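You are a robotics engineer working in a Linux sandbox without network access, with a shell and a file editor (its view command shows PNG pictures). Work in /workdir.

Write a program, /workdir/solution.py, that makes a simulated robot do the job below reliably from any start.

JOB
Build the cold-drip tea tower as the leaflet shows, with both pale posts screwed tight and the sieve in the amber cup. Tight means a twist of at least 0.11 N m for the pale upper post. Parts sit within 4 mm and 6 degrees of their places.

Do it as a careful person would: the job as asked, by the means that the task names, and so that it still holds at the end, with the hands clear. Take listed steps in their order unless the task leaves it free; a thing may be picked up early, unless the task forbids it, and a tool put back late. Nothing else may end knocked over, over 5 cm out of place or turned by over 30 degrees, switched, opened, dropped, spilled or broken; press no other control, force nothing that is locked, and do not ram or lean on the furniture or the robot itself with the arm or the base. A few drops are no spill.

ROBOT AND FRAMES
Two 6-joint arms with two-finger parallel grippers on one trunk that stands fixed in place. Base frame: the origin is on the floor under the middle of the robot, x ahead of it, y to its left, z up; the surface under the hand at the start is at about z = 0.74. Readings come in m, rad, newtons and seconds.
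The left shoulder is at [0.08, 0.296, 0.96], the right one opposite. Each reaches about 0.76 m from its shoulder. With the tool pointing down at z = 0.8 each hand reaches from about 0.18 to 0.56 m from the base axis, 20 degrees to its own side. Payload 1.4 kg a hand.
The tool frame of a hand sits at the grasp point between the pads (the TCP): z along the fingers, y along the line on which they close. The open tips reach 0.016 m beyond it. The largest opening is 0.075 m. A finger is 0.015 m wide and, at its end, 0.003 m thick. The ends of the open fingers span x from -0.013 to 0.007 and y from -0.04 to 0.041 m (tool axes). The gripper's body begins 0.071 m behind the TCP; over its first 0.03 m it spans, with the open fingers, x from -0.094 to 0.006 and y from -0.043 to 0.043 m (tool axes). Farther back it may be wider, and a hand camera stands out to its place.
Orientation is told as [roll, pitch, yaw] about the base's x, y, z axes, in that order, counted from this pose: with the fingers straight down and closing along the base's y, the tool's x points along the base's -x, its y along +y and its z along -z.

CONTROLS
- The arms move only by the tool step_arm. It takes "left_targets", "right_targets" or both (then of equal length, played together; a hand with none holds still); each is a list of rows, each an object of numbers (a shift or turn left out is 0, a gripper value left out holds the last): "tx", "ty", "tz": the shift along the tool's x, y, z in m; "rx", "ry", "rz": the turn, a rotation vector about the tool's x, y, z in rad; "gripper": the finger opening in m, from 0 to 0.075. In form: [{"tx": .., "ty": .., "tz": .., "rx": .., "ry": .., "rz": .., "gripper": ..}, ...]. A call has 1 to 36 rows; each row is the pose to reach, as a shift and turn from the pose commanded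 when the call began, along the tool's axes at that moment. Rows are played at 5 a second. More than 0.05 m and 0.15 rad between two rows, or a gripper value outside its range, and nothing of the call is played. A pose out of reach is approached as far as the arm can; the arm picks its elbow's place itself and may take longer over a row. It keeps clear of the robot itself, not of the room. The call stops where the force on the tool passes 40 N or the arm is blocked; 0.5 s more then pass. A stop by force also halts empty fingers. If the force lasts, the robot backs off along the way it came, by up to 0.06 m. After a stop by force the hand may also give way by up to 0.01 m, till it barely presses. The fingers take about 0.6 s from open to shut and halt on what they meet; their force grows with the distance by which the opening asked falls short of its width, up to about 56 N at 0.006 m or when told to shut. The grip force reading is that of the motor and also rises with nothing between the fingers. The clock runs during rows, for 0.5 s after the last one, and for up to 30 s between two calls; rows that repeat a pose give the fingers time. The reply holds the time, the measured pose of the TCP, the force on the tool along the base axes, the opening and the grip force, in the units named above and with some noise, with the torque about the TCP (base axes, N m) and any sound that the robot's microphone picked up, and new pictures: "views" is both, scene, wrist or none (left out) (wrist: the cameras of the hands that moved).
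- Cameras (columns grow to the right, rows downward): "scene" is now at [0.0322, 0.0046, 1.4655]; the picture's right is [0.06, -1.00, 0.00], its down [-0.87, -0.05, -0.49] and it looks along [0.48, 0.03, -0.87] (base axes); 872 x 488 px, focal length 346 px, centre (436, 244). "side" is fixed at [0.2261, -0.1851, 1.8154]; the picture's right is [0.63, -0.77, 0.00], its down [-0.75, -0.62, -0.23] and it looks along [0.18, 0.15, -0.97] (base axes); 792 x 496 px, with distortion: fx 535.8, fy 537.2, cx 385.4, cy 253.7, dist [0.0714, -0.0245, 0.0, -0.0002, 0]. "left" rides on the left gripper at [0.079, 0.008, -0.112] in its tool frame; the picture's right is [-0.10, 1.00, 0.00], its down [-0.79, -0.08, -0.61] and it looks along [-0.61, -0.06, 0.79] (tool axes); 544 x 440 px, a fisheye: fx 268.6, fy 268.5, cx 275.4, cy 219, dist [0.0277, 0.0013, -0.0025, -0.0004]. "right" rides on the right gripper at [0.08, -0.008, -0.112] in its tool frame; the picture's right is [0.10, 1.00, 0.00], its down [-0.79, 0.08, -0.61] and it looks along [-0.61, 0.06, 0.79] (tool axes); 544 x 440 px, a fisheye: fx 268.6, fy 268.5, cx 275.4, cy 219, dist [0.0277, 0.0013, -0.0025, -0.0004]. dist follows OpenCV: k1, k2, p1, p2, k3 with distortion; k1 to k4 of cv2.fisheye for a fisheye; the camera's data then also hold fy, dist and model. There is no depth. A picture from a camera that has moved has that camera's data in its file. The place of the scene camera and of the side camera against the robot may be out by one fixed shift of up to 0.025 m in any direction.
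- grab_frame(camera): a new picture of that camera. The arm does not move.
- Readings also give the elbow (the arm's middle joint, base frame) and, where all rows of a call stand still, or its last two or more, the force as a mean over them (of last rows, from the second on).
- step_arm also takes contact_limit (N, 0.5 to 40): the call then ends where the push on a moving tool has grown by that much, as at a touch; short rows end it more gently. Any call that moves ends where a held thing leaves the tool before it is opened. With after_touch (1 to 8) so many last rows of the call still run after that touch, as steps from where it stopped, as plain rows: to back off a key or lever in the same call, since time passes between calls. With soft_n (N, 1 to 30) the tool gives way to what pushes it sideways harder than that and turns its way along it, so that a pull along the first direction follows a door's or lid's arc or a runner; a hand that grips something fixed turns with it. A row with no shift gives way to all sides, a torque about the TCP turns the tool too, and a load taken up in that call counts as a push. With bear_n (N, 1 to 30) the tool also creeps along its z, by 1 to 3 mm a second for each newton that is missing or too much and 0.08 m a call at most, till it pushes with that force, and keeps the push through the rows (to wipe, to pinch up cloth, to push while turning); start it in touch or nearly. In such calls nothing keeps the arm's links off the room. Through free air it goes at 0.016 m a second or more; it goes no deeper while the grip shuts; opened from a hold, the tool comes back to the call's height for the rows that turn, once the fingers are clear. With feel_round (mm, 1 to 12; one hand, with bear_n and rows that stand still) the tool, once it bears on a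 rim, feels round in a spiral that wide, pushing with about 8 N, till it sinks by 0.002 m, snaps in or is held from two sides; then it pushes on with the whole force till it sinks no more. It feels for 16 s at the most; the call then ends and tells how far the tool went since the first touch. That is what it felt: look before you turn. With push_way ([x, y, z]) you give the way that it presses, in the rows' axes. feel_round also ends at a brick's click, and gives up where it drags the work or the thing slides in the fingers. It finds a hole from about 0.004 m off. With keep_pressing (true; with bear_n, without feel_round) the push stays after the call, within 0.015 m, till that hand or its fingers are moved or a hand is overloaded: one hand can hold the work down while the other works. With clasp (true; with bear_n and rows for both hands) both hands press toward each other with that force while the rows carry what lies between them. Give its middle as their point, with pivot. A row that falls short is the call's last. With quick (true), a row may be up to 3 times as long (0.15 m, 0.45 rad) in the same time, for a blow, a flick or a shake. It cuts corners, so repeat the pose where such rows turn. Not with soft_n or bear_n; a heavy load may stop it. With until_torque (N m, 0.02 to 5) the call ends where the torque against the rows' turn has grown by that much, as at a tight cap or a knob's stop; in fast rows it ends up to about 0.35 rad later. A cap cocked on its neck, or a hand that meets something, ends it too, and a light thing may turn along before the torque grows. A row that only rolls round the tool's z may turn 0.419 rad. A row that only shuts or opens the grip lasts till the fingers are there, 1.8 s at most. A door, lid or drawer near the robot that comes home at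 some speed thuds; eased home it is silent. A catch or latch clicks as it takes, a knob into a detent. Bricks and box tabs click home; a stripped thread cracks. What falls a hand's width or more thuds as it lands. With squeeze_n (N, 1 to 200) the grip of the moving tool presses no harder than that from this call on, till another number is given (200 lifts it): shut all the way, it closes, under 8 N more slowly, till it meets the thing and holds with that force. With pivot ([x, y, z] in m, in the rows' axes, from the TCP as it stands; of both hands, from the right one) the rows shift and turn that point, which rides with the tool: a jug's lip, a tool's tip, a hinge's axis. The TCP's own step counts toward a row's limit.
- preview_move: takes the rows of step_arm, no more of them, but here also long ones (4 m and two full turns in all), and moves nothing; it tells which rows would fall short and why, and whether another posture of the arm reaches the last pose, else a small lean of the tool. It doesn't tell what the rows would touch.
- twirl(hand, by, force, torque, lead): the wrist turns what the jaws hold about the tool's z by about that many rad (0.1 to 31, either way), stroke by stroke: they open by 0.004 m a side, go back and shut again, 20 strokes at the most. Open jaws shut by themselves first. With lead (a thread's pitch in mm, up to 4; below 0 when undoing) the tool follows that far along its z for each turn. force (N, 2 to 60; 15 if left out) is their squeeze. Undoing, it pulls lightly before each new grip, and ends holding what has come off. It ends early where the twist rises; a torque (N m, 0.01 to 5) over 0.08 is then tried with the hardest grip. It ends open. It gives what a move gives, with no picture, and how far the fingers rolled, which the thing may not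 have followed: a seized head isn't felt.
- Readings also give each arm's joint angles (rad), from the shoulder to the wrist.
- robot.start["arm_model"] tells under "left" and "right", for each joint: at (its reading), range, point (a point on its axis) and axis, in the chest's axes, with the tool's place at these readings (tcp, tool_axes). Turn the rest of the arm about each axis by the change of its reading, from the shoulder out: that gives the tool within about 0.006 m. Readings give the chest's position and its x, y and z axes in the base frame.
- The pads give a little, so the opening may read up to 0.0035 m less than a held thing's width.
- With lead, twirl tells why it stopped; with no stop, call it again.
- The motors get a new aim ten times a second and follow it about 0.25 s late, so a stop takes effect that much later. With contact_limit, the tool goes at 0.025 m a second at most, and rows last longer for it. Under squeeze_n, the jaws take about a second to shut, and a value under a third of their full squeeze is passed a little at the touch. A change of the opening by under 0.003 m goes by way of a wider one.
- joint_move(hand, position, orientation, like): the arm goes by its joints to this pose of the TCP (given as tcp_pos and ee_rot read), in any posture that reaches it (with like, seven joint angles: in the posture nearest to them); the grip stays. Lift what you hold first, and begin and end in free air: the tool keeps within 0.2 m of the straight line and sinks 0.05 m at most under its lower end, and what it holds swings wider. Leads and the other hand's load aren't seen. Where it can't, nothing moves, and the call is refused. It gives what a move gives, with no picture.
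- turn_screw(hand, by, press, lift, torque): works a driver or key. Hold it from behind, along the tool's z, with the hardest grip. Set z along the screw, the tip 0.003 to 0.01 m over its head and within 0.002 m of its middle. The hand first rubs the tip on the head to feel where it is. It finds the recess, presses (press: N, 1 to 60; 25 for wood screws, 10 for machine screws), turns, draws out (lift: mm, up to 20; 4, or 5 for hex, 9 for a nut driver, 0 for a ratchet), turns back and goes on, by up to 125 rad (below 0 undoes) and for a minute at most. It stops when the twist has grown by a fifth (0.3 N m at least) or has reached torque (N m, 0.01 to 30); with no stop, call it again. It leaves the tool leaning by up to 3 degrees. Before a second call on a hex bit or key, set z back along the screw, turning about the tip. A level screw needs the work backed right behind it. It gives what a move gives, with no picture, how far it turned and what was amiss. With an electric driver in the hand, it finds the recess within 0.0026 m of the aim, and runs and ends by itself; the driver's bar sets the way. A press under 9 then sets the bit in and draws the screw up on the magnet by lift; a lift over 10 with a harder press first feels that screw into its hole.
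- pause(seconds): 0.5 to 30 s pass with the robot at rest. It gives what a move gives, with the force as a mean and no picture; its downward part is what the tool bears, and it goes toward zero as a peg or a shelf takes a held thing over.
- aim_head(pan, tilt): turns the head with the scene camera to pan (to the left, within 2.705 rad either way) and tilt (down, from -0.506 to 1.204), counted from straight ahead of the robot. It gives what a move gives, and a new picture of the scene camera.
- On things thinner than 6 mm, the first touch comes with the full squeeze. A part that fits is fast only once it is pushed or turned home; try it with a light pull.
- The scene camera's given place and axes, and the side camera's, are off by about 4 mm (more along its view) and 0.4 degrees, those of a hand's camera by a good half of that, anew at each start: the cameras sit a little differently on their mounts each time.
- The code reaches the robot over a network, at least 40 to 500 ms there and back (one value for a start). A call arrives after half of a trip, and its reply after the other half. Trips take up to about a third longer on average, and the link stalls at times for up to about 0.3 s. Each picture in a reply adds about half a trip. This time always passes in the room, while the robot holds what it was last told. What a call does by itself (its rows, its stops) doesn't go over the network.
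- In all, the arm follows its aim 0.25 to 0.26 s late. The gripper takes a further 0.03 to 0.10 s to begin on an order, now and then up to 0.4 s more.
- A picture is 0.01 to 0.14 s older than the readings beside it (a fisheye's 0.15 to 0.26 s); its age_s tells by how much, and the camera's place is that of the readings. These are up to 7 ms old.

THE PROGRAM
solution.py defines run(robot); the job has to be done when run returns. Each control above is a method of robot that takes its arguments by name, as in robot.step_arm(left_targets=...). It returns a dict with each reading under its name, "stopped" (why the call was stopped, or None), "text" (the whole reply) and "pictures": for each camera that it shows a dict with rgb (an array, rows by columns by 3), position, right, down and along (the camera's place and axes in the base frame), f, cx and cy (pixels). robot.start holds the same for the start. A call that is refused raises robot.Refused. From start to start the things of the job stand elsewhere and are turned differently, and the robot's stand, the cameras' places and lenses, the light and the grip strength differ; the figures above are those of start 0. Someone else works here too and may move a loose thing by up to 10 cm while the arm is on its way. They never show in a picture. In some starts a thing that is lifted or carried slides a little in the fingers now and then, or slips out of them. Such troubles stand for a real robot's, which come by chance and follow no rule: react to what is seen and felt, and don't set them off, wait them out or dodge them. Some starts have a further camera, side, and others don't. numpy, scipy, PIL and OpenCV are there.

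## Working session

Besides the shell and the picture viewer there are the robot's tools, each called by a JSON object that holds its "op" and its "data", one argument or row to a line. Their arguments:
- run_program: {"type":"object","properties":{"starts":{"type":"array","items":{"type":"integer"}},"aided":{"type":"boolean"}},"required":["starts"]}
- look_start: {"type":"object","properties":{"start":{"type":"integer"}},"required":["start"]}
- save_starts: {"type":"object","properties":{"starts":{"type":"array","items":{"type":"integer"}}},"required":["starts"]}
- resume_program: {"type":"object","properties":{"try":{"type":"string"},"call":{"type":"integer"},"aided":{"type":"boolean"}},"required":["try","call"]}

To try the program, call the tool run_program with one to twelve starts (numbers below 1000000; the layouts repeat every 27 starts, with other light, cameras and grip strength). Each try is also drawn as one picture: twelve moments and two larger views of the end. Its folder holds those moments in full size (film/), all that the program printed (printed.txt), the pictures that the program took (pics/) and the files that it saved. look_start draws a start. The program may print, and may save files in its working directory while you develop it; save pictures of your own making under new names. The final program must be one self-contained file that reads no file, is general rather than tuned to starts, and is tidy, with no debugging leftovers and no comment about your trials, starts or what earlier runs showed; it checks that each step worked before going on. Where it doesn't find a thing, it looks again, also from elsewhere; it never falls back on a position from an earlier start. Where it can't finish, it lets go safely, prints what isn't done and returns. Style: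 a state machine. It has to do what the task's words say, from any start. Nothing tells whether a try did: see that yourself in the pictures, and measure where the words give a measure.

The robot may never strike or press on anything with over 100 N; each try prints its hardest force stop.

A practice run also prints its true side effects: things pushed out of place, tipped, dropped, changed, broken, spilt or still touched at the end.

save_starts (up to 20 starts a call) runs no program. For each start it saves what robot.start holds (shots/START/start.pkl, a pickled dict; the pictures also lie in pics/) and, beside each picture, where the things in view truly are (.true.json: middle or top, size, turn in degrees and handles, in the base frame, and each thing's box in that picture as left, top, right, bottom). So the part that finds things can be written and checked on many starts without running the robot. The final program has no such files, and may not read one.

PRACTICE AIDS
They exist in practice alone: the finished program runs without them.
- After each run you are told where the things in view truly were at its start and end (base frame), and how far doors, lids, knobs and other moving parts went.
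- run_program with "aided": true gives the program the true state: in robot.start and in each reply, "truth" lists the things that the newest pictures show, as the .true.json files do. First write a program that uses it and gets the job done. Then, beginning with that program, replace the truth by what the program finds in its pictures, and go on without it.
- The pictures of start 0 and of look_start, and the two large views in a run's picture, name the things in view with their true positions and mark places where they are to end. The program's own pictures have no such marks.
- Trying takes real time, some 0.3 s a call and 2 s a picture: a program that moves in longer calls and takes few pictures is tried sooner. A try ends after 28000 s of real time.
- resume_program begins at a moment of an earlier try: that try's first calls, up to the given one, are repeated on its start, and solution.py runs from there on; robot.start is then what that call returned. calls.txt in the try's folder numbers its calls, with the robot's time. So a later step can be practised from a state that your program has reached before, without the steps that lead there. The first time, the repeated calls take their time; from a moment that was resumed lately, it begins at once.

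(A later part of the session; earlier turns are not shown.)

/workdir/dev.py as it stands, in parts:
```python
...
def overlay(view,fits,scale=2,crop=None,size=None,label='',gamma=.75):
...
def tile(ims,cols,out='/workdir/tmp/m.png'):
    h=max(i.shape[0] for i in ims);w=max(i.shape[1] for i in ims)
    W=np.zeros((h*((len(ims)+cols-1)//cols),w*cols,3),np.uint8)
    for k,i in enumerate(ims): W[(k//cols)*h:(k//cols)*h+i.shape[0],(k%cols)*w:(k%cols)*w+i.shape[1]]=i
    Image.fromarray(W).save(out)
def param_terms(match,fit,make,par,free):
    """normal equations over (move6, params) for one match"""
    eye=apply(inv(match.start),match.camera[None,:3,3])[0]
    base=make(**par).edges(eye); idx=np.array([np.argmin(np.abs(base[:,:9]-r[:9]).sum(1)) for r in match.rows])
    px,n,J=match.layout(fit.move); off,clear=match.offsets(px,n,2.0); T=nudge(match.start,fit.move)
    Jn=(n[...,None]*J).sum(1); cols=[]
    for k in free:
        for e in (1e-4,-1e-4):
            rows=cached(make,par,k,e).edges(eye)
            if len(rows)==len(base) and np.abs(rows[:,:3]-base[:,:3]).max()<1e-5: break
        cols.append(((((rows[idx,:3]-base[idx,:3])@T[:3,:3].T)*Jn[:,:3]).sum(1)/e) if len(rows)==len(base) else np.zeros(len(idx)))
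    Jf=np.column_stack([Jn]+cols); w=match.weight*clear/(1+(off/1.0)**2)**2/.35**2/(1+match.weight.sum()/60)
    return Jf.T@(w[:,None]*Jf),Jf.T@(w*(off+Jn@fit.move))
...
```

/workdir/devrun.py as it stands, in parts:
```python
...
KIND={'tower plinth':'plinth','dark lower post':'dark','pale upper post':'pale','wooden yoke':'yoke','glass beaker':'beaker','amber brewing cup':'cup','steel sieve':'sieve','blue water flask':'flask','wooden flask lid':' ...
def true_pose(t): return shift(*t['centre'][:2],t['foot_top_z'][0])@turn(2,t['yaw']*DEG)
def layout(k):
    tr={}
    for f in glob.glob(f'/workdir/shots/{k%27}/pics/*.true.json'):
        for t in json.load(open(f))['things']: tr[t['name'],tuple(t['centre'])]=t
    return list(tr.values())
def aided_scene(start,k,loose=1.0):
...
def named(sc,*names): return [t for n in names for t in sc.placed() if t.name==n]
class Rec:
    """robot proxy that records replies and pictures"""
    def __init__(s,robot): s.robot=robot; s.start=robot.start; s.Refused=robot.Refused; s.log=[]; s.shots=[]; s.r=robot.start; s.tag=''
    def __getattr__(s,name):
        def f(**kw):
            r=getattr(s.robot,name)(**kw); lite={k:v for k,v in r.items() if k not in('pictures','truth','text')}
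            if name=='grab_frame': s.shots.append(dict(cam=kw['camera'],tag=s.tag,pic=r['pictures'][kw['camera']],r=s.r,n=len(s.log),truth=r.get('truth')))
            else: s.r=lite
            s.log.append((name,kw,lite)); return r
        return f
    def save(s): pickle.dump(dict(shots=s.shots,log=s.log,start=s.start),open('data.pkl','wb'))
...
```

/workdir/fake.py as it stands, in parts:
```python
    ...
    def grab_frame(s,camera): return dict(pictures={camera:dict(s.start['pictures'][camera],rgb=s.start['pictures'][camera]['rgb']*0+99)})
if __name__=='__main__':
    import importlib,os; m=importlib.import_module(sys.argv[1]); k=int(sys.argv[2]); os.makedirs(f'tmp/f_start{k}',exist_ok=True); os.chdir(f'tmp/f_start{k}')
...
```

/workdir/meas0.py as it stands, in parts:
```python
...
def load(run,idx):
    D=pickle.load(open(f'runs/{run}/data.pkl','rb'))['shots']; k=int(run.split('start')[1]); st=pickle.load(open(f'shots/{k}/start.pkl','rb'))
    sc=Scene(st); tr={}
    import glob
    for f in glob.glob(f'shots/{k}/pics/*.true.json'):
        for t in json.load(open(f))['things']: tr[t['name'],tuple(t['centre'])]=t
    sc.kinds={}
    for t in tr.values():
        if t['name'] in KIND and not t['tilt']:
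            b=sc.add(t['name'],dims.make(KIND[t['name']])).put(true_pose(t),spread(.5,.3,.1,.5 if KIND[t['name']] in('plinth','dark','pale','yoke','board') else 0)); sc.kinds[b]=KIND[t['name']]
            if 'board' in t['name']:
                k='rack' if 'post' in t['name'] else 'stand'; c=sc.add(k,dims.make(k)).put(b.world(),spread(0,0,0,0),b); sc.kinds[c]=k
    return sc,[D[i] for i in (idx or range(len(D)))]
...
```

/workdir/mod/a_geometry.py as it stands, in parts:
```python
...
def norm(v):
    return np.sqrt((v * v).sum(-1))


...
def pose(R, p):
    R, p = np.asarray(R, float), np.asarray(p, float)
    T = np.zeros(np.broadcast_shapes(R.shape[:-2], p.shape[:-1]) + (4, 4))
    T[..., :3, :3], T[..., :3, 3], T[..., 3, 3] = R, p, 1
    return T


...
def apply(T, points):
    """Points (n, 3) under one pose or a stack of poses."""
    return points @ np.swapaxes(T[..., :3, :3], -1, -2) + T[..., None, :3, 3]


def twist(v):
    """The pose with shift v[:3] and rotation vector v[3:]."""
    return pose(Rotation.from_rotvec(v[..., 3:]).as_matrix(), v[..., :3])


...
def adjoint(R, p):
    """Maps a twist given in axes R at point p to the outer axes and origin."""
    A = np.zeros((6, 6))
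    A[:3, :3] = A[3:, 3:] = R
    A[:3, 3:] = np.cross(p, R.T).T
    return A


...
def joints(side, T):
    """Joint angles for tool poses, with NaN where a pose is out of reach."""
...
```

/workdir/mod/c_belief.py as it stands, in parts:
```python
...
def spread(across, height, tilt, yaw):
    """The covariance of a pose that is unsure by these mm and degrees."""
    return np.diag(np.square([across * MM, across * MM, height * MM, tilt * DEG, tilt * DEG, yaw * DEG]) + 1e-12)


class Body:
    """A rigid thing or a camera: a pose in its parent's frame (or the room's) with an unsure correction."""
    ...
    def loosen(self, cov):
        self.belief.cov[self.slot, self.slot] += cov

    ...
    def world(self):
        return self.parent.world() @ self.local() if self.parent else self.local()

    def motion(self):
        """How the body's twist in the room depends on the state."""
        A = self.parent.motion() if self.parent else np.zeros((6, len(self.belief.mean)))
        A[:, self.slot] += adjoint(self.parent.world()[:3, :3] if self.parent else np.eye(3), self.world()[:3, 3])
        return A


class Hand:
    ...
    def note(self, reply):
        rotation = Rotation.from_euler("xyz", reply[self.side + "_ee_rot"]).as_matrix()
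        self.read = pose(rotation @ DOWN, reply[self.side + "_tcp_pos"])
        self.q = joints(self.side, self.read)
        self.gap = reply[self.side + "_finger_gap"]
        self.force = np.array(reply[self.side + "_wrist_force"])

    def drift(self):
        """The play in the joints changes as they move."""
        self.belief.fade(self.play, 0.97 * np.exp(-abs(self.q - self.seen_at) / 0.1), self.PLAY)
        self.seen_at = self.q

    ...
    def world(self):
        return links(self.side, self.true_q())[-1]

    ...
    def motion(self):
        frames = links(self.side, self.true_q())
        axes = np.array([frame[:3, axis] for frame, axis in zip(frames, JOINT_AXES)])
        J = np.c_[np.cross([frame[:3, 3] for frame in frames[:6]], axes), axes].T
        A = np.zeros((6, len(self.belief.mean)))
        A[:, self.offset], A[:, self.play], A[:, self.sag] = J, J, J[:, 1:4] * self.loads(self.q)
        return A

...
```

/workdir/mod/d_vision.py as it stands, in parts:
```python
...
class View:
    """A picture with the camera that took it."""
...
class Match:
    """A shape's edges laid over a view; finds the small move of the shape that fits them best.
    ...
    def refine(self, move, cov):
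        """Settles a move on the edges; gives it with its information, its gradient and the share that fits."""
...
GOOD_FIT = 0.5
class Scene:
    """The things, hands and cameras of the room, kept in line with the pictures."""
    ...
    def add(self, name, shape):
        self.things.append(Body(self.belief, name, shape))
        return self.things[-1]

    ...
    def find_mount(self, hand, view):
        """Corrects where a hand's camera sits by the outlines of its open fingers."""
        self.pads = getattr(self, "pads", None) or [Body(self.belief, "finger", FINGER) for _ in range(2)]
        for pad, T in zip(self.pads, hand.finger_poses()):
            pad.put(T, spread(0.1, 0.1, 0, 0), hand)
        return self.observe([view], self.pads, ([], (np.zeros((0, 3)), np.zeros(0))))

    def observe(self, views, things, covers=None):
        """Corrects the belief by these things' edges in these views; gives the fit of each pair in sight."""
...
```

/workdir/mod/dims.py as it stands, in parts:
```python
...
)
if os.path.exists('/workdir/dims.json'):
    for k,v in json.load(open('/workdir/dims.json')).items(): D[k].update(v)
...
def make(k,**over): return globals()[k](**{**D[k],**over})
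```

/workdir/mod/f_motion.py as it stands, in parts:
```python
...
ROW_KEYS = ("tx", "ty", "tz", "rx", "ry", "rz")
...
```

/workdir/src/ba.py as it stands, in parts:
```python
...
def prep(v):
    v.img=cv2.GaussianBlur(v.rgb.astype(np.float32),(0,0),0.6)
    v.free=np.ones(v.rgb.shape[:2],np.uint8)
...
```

{"op": "run_program", "data": {
  "starts": [3,9,17],
  "aided": true
}}

```text
start 3: the program ran to its end; ended at 274 s after 123 calls; force stops 0; side effects: none; picture: runs/010_start3/film.png
truly, at the start (base frame, m): tower plinth middle [0.315, 0.029, 0.755], turned 3.0 degrees; dark lower post middle [0.479, 0.369, 0.811], turned -95.0 degrees; dark lower post middle [0.474, 0.31, 0.811], turned -95.0 degrees; wooden yoke middle [0.379, 0.28, 0.754], turned 67.0 degrees; wooden yoke middle [0.513, 0.049, 0.746], turned -21.0 degrees; glass beaker middle [0.277, -0.353, 0.769], turned -7.0 degrees; amber brewing cup middle [0.518, -0.415, 0.77], turned -105.0 degrees; steel sieve middle [0.558, -0.134, 0.765], turned -15.0 degrees; blue water flask middle [0.537, -0.329, 0.776], turned -80.0 degrees; wooden flask lid middle [0.268, -0.238, 0.754], turned -1.0 degrees; pale upper post middle [0.467, 0.24, 0.795], turned 85.0 degrees; pale upper post middle [0.461, 0.18, 0.795], turned 85.0 degrees; post board middle [0.406, 0.281, 0.753], turned -95.0 degrees; glassware board middle [0.416, -0.258, 0.75], turned -90.0 degrees
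truly, at the end (base frame, m): tower plinth middle [0.315, 0.029, 0.755], turned 3.0 degrees; dark lower post middle [0.479, 0.369, 0.811], turned -95.0 degrees; dark lower post middle [0.474, 0.31, 0.811], turned -95.0 degrees; wooden yoke middle [0.379, 0.28, 0.754], turned 67.0 degrees; wooden yoke middle [0.513, 0.049, 0.746], turned -21.0 degrees; glass beaker middle [0.277, -0.353, 0.769], turned -7.0 degrees; amber brewing cup middle [0.518, -0.415, 0.77], turned -105.0 degrees; steel sieve middle [0.558, -0.134, 0.765], turned -15.0 degrees; blue water flask middle [0.537, -0.329, 0.776], turned -80.0 degrees; wooden flask lid middle [0.268, -0.238, 0.754], turned -1.0 degrees; pale upper post middle [0.467, 0.24, 0.795], turned 85.0 degrees; pale upper post middle [0.461, 0.18, 0.795], turned 85.0 degrees; post board middle [0.406, 0.281, 0.753], turned -95.0 degrees; glassware board middle [0.416, -0.258, 0.75], turned -90.0 degrees
beaker [0.13 0.12 0.51 0.91] 8.0 [np.float64(0.94)]
cup [0.11 0.13 0.53 0.91] 5.2 [np.float64(0.74)]
flask [0.06 0.15 0.53 0.89] 10.5 [np.float64(0.73), np.float64(0.24), np.float64(0.9), np.float64(0.68)]
lid [0.44 0.33 0.52 0.88] 8.4 [np.float64(0.6), np.float64(0.88), np.float64(0.99), np.float64(0.66), np.float64(0.89)]
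sieve [0.23 0.26 0.5  0.92] 5.3 [np.float64(0.75), np.float64(0.53), np.float64(0.96), np.float64(0.7)]
stand [0.19 0.16 0.49 0.89] 8.6 [np.float64(0.47), np.float64(0.24), np.float64(0.94), np.float64(0.11)]
plinth [0.25 0.23 0.5  0.9 ] 9.3 [np.float64(0.73), np.float64(0.36), np.float64(0.39), np.float64(0.75), np.float64(0.74)]
dark [0.01 0.16 0.56 0.9 ] 9.9 [np.float64(0.94)]
pale [0.02 0.19 0.5  0.89] 6.4 [np.float64(0.74), np.float64(0.74), np.float64(0.91), np.float64(0.76), np.float64(0.84)]
yoke [0.18 0.24 0.46 0.91] 5.2 [np.float64(0.75), np.float64(0.96), np.float64(0.91), np.float64(0.66), np.float64(0.78)]
plinth a move was cut short (left hand out of reach, approached as far as the arm can)

start 9: the program ran to its end; ended at 257 s after 131 calls; force stops 0; side effects: none; picture: runs/010_start9/film.png
truly, at the start (base frame, m): tower plinth middle [0.454, -0.004, 0.755], turned 47.0 degrees; dark lower post middle [0.49, 0.388, 0.811], turned -84.0 degrees; dark lower post middle [0.496, 0.328, 0.811], turned -84.0 degrees; wooden yoke middle [0.377, 0.246, 0.754], turned -84.0 degrees; wooden yoke middle [0.637, 0.291, 0.746], turned -117.0 degrees; glass beaker middle [0.538, -0.433, 0.769], turned 76.0 degrees; amber brewing cup middle [0.329, -0.209, 0.77], turned -23.0 degrees; steel sieve middle [0.608, -0.054, 0.765], turned -124.0 degrees; blue water flask middle [0.605, -0.247, 0.776], turned -173.0 degrees; wooden flask lid middle [0.451, -0.297, 0.762], turned -136.0 degrees; pale upper post middle [0.504, 0.259, 0.795], turned 96.0 degrees; pale upper post middle [0.51, 0.199, 0.795], turned 96.0 degrees; glassware board middle [0.466, -0.258, 0.75], turned -90.0 degrees; post board middle [0.435, 0.287, 0.753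], turned -84.0 degrees
truly, at the end (base frame, m): tower plinth middle [0.454, -0.004, 0.755], turned 47.0 degrees; dark lower post middle [0.49, 0.388, 0.811], turned -84.0 degrees; dark lower post middle [0.496, 0.328, 0.811], turned -84.0 degrees; wooden yoke middle [0.377, 0.246, 0.754], turned -84.0 degrees; wooden yoke middle [0.637, 0.291, 0.746], turned -117.0 degrees; glass beaker middle [0.538, -0.433, 0.769], turned 76.0 degrees; amber brewing cup middle [0.329, -0.209, 0.77], turned -23.0 degrees; steel sieve middle [0.608, -0.054, 0.765], turned -124.0 degrees; blue water flask middle [0.605, -0.247, 0.776], turned -173.0 degrees; wooden flask lid middle [0.451, -0.297, 0.762], turned -136.0 degrees; pale upper post middle [0.504, 0.259, 0.795], turned 96.0 degrees; pale upper post middle [0.51, 0.199, 0.795], turned 96.0 degrees; glassware board middle [0.466, -0.258, 0.75], turned -90.0 degrees; post board middle [0.435, 0.287, 0.753], turned -84.0 degrees; tower leaflet middle [0.805, -0.179, 0.873], turned -99.0 degrees
beaker [0.09 0.15 0.52 0.9 ] 5.8 [np.float64(0.94)]
cup [0.1  0.16 0.48 0.88] 6.3 [np.float64(0.78), np.float64(0.71), np.float64(0.84)]
flask [0.06 0.13 0.49 0.9 ] 8.7 [np.float64(0.79), np.float64(0.7), np.float64(0.58), np.float64(0.71)]
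lid [0.19 0.2  0.5  0.9 ] 6.4 [np.float64(0.99)]
sieve [0.28 0.52 0.94] 4.7 [np.float64(0.76), np.float64(0.84)]
stand [0.19 0.25 0.45 0.9 ] 5.7 [np.float64(0.99), np.float64(0.71)]
plinth [0.19 0.26 0.51 0.91] 6.4 [np.float64(0.81), np.float64(0.77), np.float64(0.38), np.float64(0.69), np.float64(0.7)]
dark [0.01 0.16 0.49 0.93] 7.1 [np.float64(0.97), np.float64(0.74)]
pale [0.03 0.1  0.53 0.89] 7.7 [np.float64(0.59), np.float64(0.94), np.float64(0.28), np.float64(0.66)]
yoke [0.2  0.19 0.5  0.92] 5.9 [np.float64(0.8), np.float64(0.98), np.float64(0.9), np.float64(0.35)]
plinth [0.23 0.28 0.58 0.9 ] 5.9 [np.float64(0.77), np.float64(0.7), np.float64(0.9), np.float64(0.75)]

start 17: the program ran to its end; ended at 264 s after 134 calls; force stops 0; side effects: none; picture: runs/010_start17/film.png
truly, at the start (base frame, m): tower plinth middle [0.438, -0.006, 0.755], turned -83.0 degrees; dark lower post middle [0.45, 0.373, 0.811], turned -93.0 degrees; dark lower post middle [0.447, 0.313, 0.811], turned -93.0 degrees; wooden yoke middle [0.267, 0.017, 0.746], turned 139.0 degrees; wooden yoke middle [0.382, 0.317, 0.754], turned -93.0 degrees; glass beaker middle [0.583, -0.057, 0.769], turned 52.0 degrees; amber brewing cup middle [0.275, -0.136, 0.77], turned -54.0 degrees; steel sieve middle [0.571, -0.212, 0.765], turned 54.0 degrees; blue water flask middle [0.463, -0.176, 0.784], turned 137.0 degrees; wooden flask lid middle [0.472, -0.431, 0.754], turned 150.0 degrees; pale upper post middle [0.443, 0.243, 0.795], turned 87.0 degrees; pale upper post middle [0.44, 0.183, 0.795], turned 87.0 degrees; glassware board middle [0.416, -0.258, 0.75], turned -90.0 degrees; post board middle [0.38, 0.282, 0.753], turned -93.0 degrees
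truly, at the end (base frame, m): tower plinth middle [0.438, -0.006, 0.755], turned -83.0 degrees; dark lower post middle [0.45, 0.373, 0.811], turned -93.0 degrees; dark lower post middle [0.447, 0.313, 0.811], turned -93.0 degrees; wooden yoke middle [0.267, 0.017, 0.746], turned 139.0 degrees; wooden yoke middle [0.37, 0.229, 0.754], turned -91.0 degrees; glass beaker middle [0.586, -0.06, 0.769], turned 54.0 degrees; amber brewing cup middle [0.275, -0.136, 0.77], turned -54.0 degrees; steel sieve middle [0.571, -0.212, 0.765], turned 54.0 degrees; blue water flask middle [0.463, -0.176, 0.784], turned 137.0 degrees; wooden flask lid middle [0.472, -0.431, 0.754], turned 150.0 degrees; pale upper post middle [0.443, 0.243, 0.795], turned 87.0 degrees; pale upper post middle [0.44, 0.183, 0.795], turned 87.0 degrees; glassware board middle [0.416, -0.258, 0.75], turned -90.0 degrees; post board middle [0.38, 0.282, 0.753], turned -93.0 degrees; tower leaflet middle [0.741, -0.217, 0.873], turned -91.0 degrees
beaker [0.21 0.28 0.47 0.92] 6.9 [np.float64(0.29), np.float64(0.36), np.float64(0.15), np.float64(0.22), np.float64(0.45)]
cup [0.09 0.14 0.6  0.89] 7.3 [np.float64(0.79), np.float64(0.92), np.float64(0.89), np.float64(0.68), np.float64(0.74)]
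flask [0.06 0.14 0.51 0.9 ] 6.4 [np.float64(0.7), np.float64(0.4), np.float64(0.95), np.float64(0.91), np.float64(0.02)]
lid [0.28 0.23 0.53 0.91] 6.8 [np.float64(0.96)]
sieve [0.24 0.3  0.46 0.99] 7.3 [np.float64(0.77), np.float64(0.95), np.float64(0.52), np.float64(0.77), np.float64(0.76)]
stand [0.18 0.26 0.48 0.91] 6.4 [np.float64(0.19), np.float64(0.96), np.float64(0.7)]
plinth [0.24 0.22 0.48 0.88] 7.6 [np.float64(0.79), np.float64(0.43), np.float64(0.95), np.float64(0.77)]
dark [0.01 0.12 0.53 0.91] 6.0 [np.float64(0.7), np.float64(0.9), np.float64(0.86), np.float64(0.51)]
pale [0.06 0.24 0.46 0.9 ] 6.0 [np.float64(0.78), np.float64(0.93), np.float64(0.32)]
yoke [0.25 0.24 0.49 0.89] 10.0 [np.float64(0.98), np.float64(0.07)]
plinth [0.2  0.28 0.5  0.9 ] 5.7 [np.float64(0.79), np.float64(0.88), np.float64(0.73)]
```

```bash
cd /workdir; python3 - <<'E'
from devrun import *
D=pickle.load(open('runs/010_start3/data.pkl','rb'))
n,kw,r=D['log'][-1]; p=[l for l in D['log'][:-1] if l[0]!='grab_frame'][-1][2]
print({k:v for k,v in r.items() if not k.startswith(('right','chest'))})
T=pose(Rotation.from_euler('xyz',p['left_ee_rot']).as_matrix()@DOWN,p['left_tcp_pos'])
rows=np.array([[x[k] for k in ROW_KEYS] for x in kw['left_targets']]); print(np.degrees(joints('left',T@twist(rows)))[::2].round(), r['time_s']-p['time_s'],len(rows))
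D=pickle.load(open('runs/010_start17/data.pkl','rb')); last={}
for i,s in enumerate(D['shots']):
    for t in s['truth']:
        if t['name'] in('glass beaker',) or (t['name']=='wooden yoke' and t['centre'][1]>.1):
            if last.get(t['name'])!=t['centre']: print(i,s['tag'],s['r']['time_s'],t['name'],t['centre'])
            last[t['name']]=t['centre']
tile([overlay(View(s['pic'],None),[],.75,label=str(i)) for i,s in list(enumerate(D['shots']))[:4]],4)
E
```

```text
{'stopped': None, 'time_s': 273.9, 'left_tcp_pos': [0.3176, 0.0787, 0.7958], 'left_ee_rot': [-0.362, -0.743, 0.052], 'left_wrist_force': [1.0, 0.2, 1.9], 'left_ft_torque': [0.05, 0.03, -0.06], 'left_finger_gap': 0.0749, 'left_grip_force': 0.0, 'left_joint angles': [0.742, 0.229, 0.0, 2.684, -0.564, 1.777, 0.565], 'left_elbow': [0.1177, 0.2478, 1.2191], 'left hand out of reach, approached as far as the arm can': "row 13 (row 13: the arm would meet the robot's body; short by 0.014 m and 0.087 rad)", "left joints allow a turn about the tool's z of": [2.793, 0.0], 'head pan, tilt': [0.019, 1.098]}
[[-11.  20. 114.  39. -15. -24.]
 [-14.  14. 116.  35. -14. -13.]
 [-16.  11. 116.  33. -14.  -7.]
 [-20.  11. 123.  22.  -9.  -0.]
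 [-30.  12. 136.  -1.  -1.  13.]
 [-39.  13. 149. -23.   8.  27.]
 [-46.  13. 159. -42.  15.  38.]] 4.099999999999966 14
0 beaker 9.5 wooden yoke [0.382, 0.317, 0.754]
0 beaker 9.5 glass beaker [0.583, -0.057, 0.769]
3 beaker 25.5 glass beaker [0.586, -0.06, 0.769]
39 yoke 236.1 wooden yoke [0.37, 0.229, 0.754]
```

View /workdir/tmp/m.png

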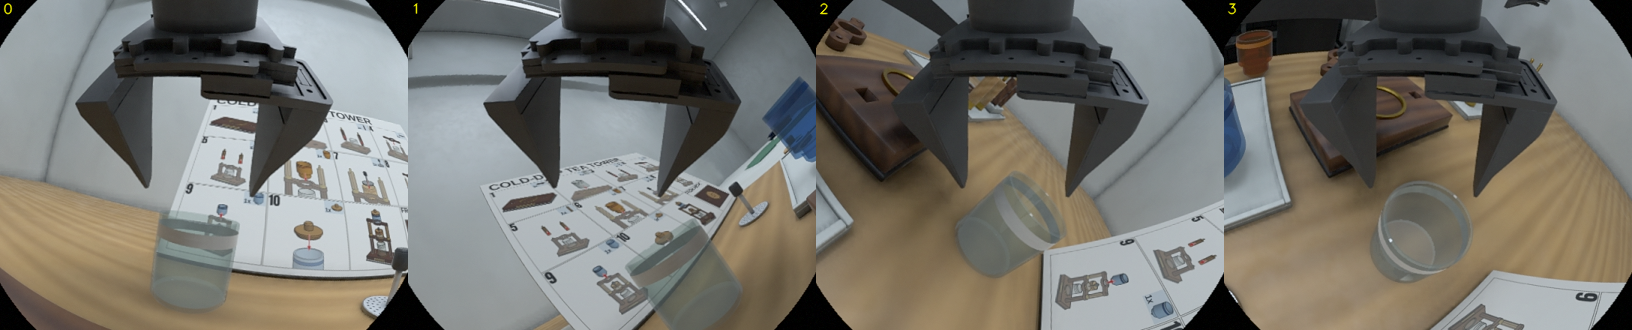

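```bash
cd /workdir; cat > meas.py <<'E'
from devrun import *
cv2.setNumThreads(1)
FIX=dict(plinth=[],beaker=[],cup=[],flask=['rt'],lid=[],sieve=[],dark=['t','zt'],pale=[],yoke=[],board=['w','fz'],rack=['sh','dx'],stand=[],leaflet=[])
def prepare(run):
    """camera poses by the filter"""
    D=pickle.load(open(f'runs/{run}/data.pkl','rb')); k=int(run.split('start')[1]); sc=aided_scene(D['start'],k,1.5); out=[]
    for h,hand in sc.hands.items():
        v=View(D['start']['pictures'][h],hand.camera); sc.find_mount(hand,v); sc.observe([v],named(sc,'plinth','yoke','dark','pale','sieve'))
    for s in D['shots']:
        for h in sc.hands.values(): h.note(s['r']); h.drift()
        hand=sc.hands[s['cam']]; v=View(s['pic'],hand.camera); sc.observe([v],named(sc,'plinth','yoke','dark','pale','sieve','board'))
        out.append(dict(s,T=hand.camera.world(),cov=sc.covers(),k=k,start=D['start'],run=run))
    return out
def one(s,shapes,reach,free,index):
    sc=Scene(s['start']); cam=Body(sc.belief,'c').put(s['T'],spread(2.5,2.5,.8,.8)); v=s.setdefault('v',None) or View(s['pic'],cam); v.camera=cam
    for h in sc.hands.values(): h.note(s['r'])
    L={(t['name'],tuple(t['centre'])):t for t in s['truth']}
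    for t in layout(s['k']):
        if 'board' in t['name'] or 'plinth' in t['name']: L[t['name'],tuple(t['centre'])]=t
    for t in sorted(L.values(),key=lambda t:list(KIND).index(t['name'])):
        kind=KIND[t['name']]; b=sc.add(kind,shapes[kind]).put(true_pose(t),spread(.35,.15,.02,.35 if kind in('plinth','dark','pale','yoke','board','leaflet') else 0))
        if kind=='board':
            b.loosen(spread(2,0,0,0)); c='rack' if 'post' in t['name'] else 'stand'; sc.add(c,shapes[c]).put(b.world(),spread(0,0,0,0),b)
    # hands as seen from the corrected camera
    hand=sc.hands[s['cam']]; fix=s['T']@inv(hand.camera.world())
    def covers(t):
        scr=[(o.shape,o.world(),.5*MM) for o in sc.things if o is not t and o.shape.opaque]+[c for c in s['cov'][0] if c[0] is FINGER or c[0] is PLATE]
        return scr,s['cov'][1]
    sc.covers=covers
    things=[t for t in sc.things if norm(apply(t.world(),t.shape.middle[None])[0]-s['T'][:3,3])<.42]
    P0=sc.belief.cov.copy(); fits=sc.observe([v],things); n=len(P0); s['T']=cam.world()
    H=np.zeros((n+len(index),)*2); g=np.zeros(n+len(index)); H[:n,:n]=np.linalg.inv(P0+1e-14*np.eye(n)); g[:n]=-H[:n,:n]@sc.belief.mean; shown=[]
    good=sum(f.quality>GOOD_FIT for f in fits.values())
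    for (t,_),f in fits.items():
        m=Match(v,t.shape,t.world(),*covers(t))
        if not m.usable: continue
        f=m.refine(np.zeros(6),1e-12*np.eye(6)); shown.append((t.name,f))
        h_,g_=param_terms(m,f._replace(move=np.zeros(6)),getattr(dims,t.name),dims.D[t.name],free[t.name],reach)
        B=np.zeros((len(g_),len(g))); B[:6,:n]=adjoint(np.eye(3),-t.world()[:3,3])@(t.motion()-cam.motion())
        for j,k in enumerate(free[t.name]): B[6+j,n+index[t.name,k]]=1
        H+=B.T@h_@B; g+=B.T@g_
    K=H[n:,:n]@np.linalg.inv(H[:n,:n]); s['shown']=shown; s['v']=v
    return (H[n:,n:]-K@H[:n,n:])*(good>0),(g[n:]-K@g[:n])*(good>0)
if __name__=='__main__':
    import os
    if not os.path.exists('tmp/prep.pkl'):
        S=sum((prepare(r) for r in ('010_start3','010_start9','010_start17')),[])
    else: S=pickle.load(open('tmp/prep.pkl','rb'))
    for s in S: s['cov']=([(FINGER if isinstance(c[0],Finger) else PLATE if c[0].radius>.5 else None,*c[1:]) for c in s['cov'][0] if c[0] is not None],s['cov'][1])
    free={k:[p for p in dims.D[k] if p not in FIX[k]] for k in dims.D}; index={kp:i for i,kp in enumerate((k,p) for k in free for p in free[k])}
    for reach in eval(sys.argv[1]):
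        shapes={k:dims.make(k) for k in dims.D}; H=np.eye(len(index))/1.5**2; g=np.zeros(len(index)); t0=time.time()
        for s in S: a,b=one(s,shapes,reach,free,index); H+=a; g+=b
        d=np.linalg.solve(H,g)*1.3; sd=np.sqrt(np.diag(np.linalg.inv(H)))
        for (k,p),i in index.items(): dims.D[k][p]=round(dims.D[k][p]+float(d[i]),3)
        json.dump(dims.D,open('dims.json','w')); print('t',round(time.time()-t0),'max step',abs(d).max(),flush=True)
    for k in free: print(k,'q=%.2f'%np.median([f.quality for s in S for n,f in s['shown'] if n==k] or [0]),' '.join(f"{p}={dims.D[k][p]:.2f}"+(f"({sd[index[k,p]]:.1f})" if sd[index[k,p]]>.15 else '') for p in free[k]))
    pickle.dump([{k:v for k,v in s.items() if k!='v'} for s in S],open('tmp/prep.pkl','wb'))
E
sed -i 's/def param_terms(match,fit,make,par,free):/def param_terms(match,fit,make,par,free,reach=2.0):/; s/match.offsets(px,n,2.0)/match.offsets(px,n,reach)/; s|(1+(off/1.0)\*\*2)\*\*2|(1+(off/(reach*.5))**2)**2|' dev.py
cat > showp.py <<'E'
from devrun import *
S=pickle.load(open('tmp/prep.pkl','rb')); ims=[]
for tag in sys.argv[1].split(','):
    for s in [s for s in S if s['tag']==tag and s['k'] in eval(sys.argv[2])]:
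        F=[f for n,f in s['shown'] if n==tag or (tag=='dark' and n=='rack')]; F.sort(key=lambda f:-np.ptp(f.pixels,axis=0).sum())
        if F: ims.append(overlay(View(s['pic'],None),F,float(sys.argv[3]),None,(int(sys.argv[4]),)*2))
tile(ims,4)
E
export OMP_NUM_THREADS=1 OPENBLAS_NUM_THREADS=1; time python3 meas.py "[6,5,4,4]"; python3 showp.py beaker,cup,flask "[3]" 2.6 170
```

```text
t 41 max step 3.9642917264402504
t 42 max step 6.164636117638253
t 45 max step 4.871901847827883
t 46 max step 6.699015880137843
plinth q=0.71 tx=85.48 ty=52.34 tz=25.08 bx=86.10 by=54.05 bz=5.00(1.5) ro=32.07 ri=29.54 rz=29.82 rz2=29.86 sx=61.88 sh=7.48
beaker q=0.67 r=27.25 ri=25.29 h=57.55 b0=43.11 b1=51.15 r0=26.78
cup q=0.69 r=26.70 ri=23.90 h=59.66 b0=49.59 b1=55.72 zs=21.81 rn=20.64 zc=5.94 rc=16.19
flask q=0.65 r=28.83 ri=25.79 h=72.41 b0=60.41 b1=66.55 zs=23.79 rn=20.83 zb=9.11 zc=13.42 rc=17.05
lid q=0.64 rp=28.03 zp=6.54 r=28.91 zd=10.67 zc=12.66 rk=8.76 h=27.12 rp0=27.35 rk0=9.23
sieve q=0.85 r=22.52 zd=3.54 rs=2.87 zk=34.25 rk=6.98 h=48.68
dark q=0.86 r=10.52 zb=96.08 rs=3.67 h=118.26(1.5) zs=118.55(1.5) rs1=3.87(1.5)
pale q=0.79 rf=11.03 zf=13.07 r=10.56 zb=77.08 rp=3.83 h=92.85 zp=90.36 rp1=2.19
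yoke q=0.83 ro=29.99 ri=21.80 h=11.14 sx=61.89 rb=14.43 rh=4.78 w=11.87 hb=10.87 hb0=0.12
board q=0.93 hx=134.25 hy=99.01 hz=10.37
rack q=0.75 x=-64.95 y=64.75 hx=49.49 hy=17.67 h=25.95
stand q=0.64 x=87.46 y=47.23 ro=22.17 ri=8.76 h=18.96
leaflet q=0.41 hx=208.49(0.2) y0=-96.25(0.2) y1=21.70(0.7) z0=4.57 h=276.79(0.6)
real	3m24.292s
user	3m19.023s
sys	0m3.763s
```

View /workdir/tmp/m.png

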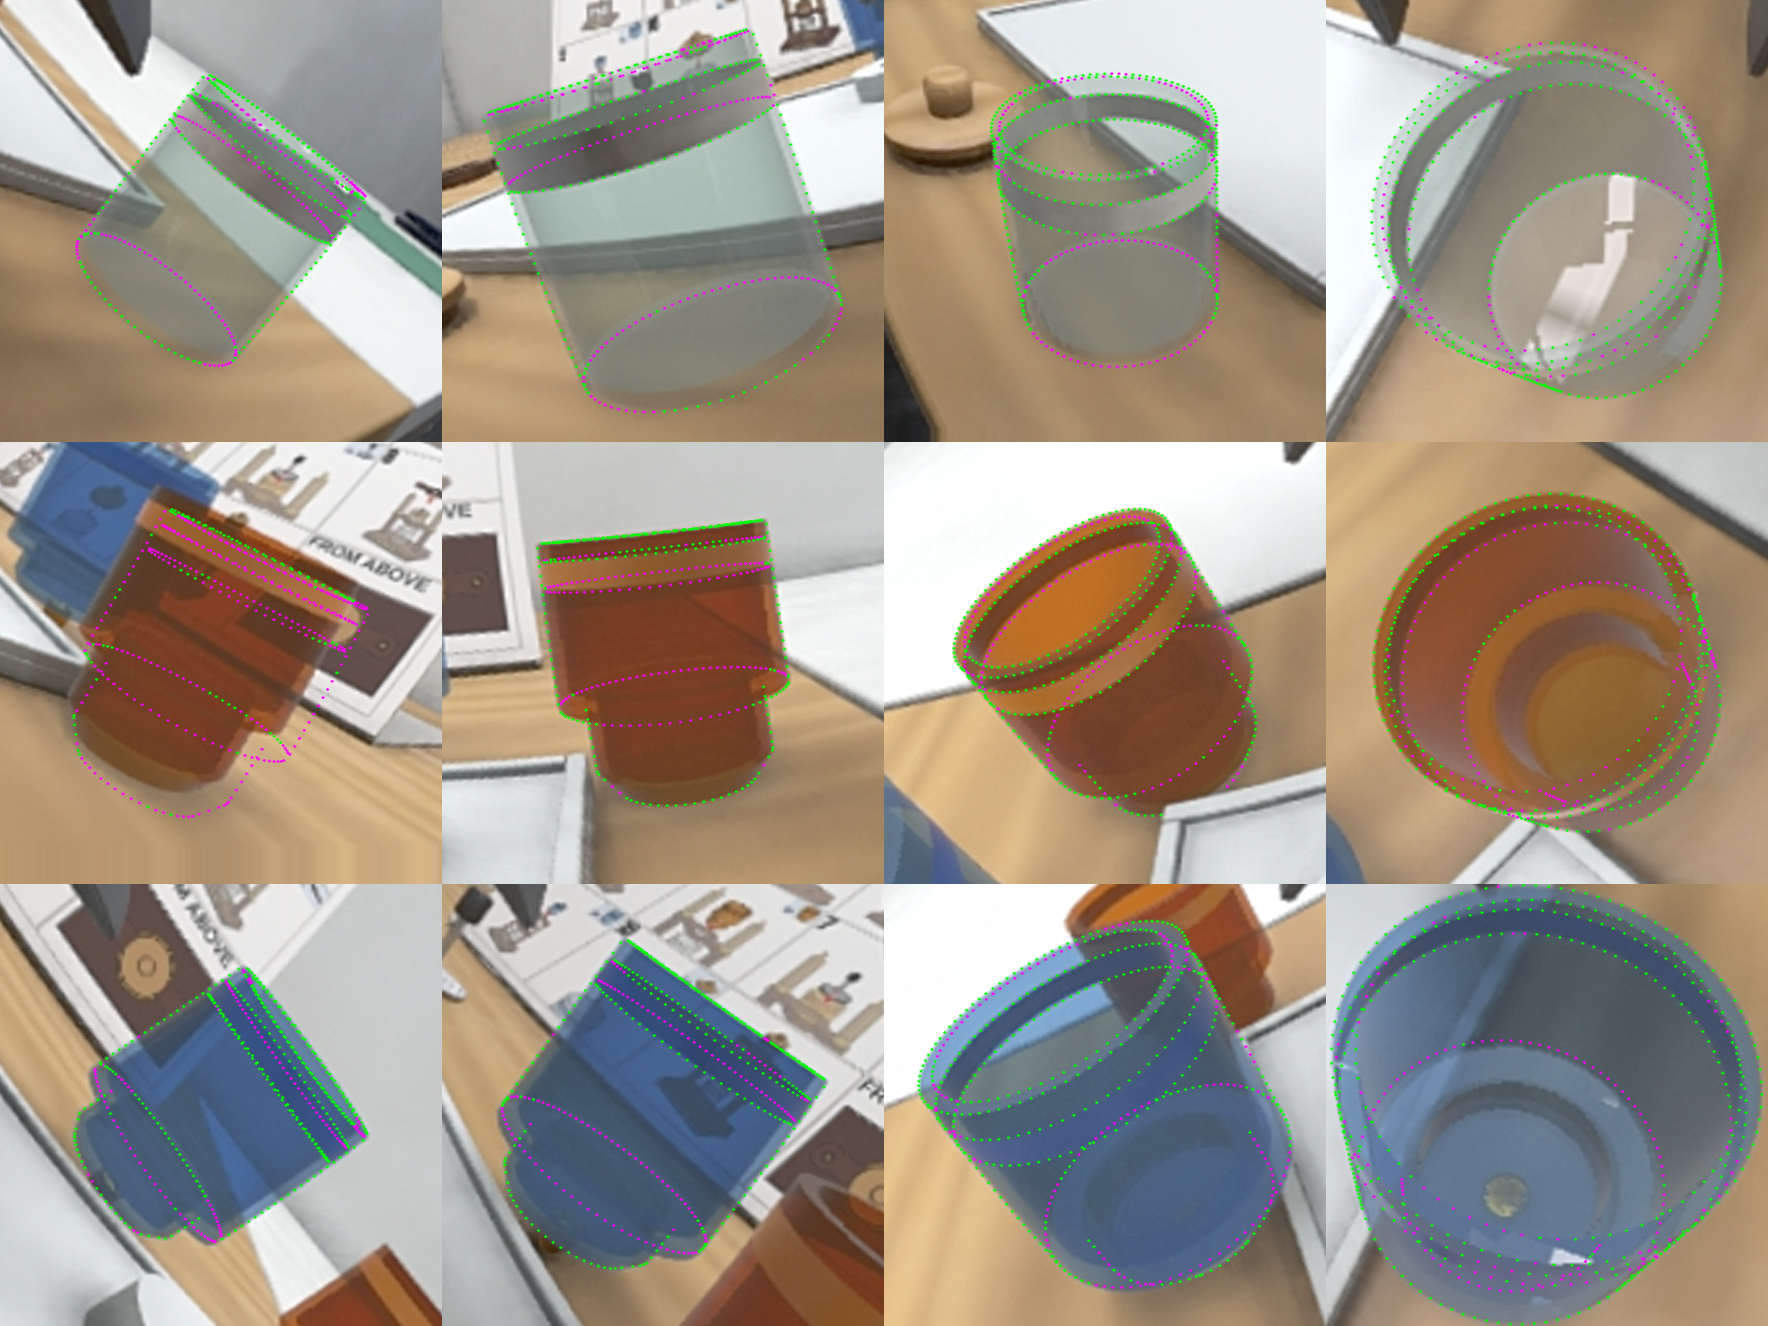

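```bash
cd /workdir; ls; wc -l mod/*.py *.py
```

```text
__pycache__
an1.py
an2.py
an3.py
an4.py
crop.py
dev.py
devrun.py
dims.json
exp1.py
fake.py
fing.py
fing2.py
kin0.py
meas.py
meas0.py
mod
mont.py
old
pics
runs
shots
showp.py
shw.py
solution.py
src
start0
tab.py
tmp
  143 mod/a_geometry.py
  170 mod/b_shapes.py
  145 mod/c_belief.py
  253 mod/d_vision.py
   76 mod/dims.py
  143 mod/e_plan.py
   88 mod/f_motion.py
   11 an1.py
   11 an2.py
   34 an3.py
   28 an4.py
   13 crop.py
   42 dev.py
   35 devrun.py
   26 exp1.py
   20 fake.py
   28 fing.py
   34 fing2.py
   19 kin0.py
   58 meas.py
   30 meas0.py
   20 mont.py
    7 showp.py
   12 shw.py
    2 solution.py
    9 tab.py
 1457 total
```

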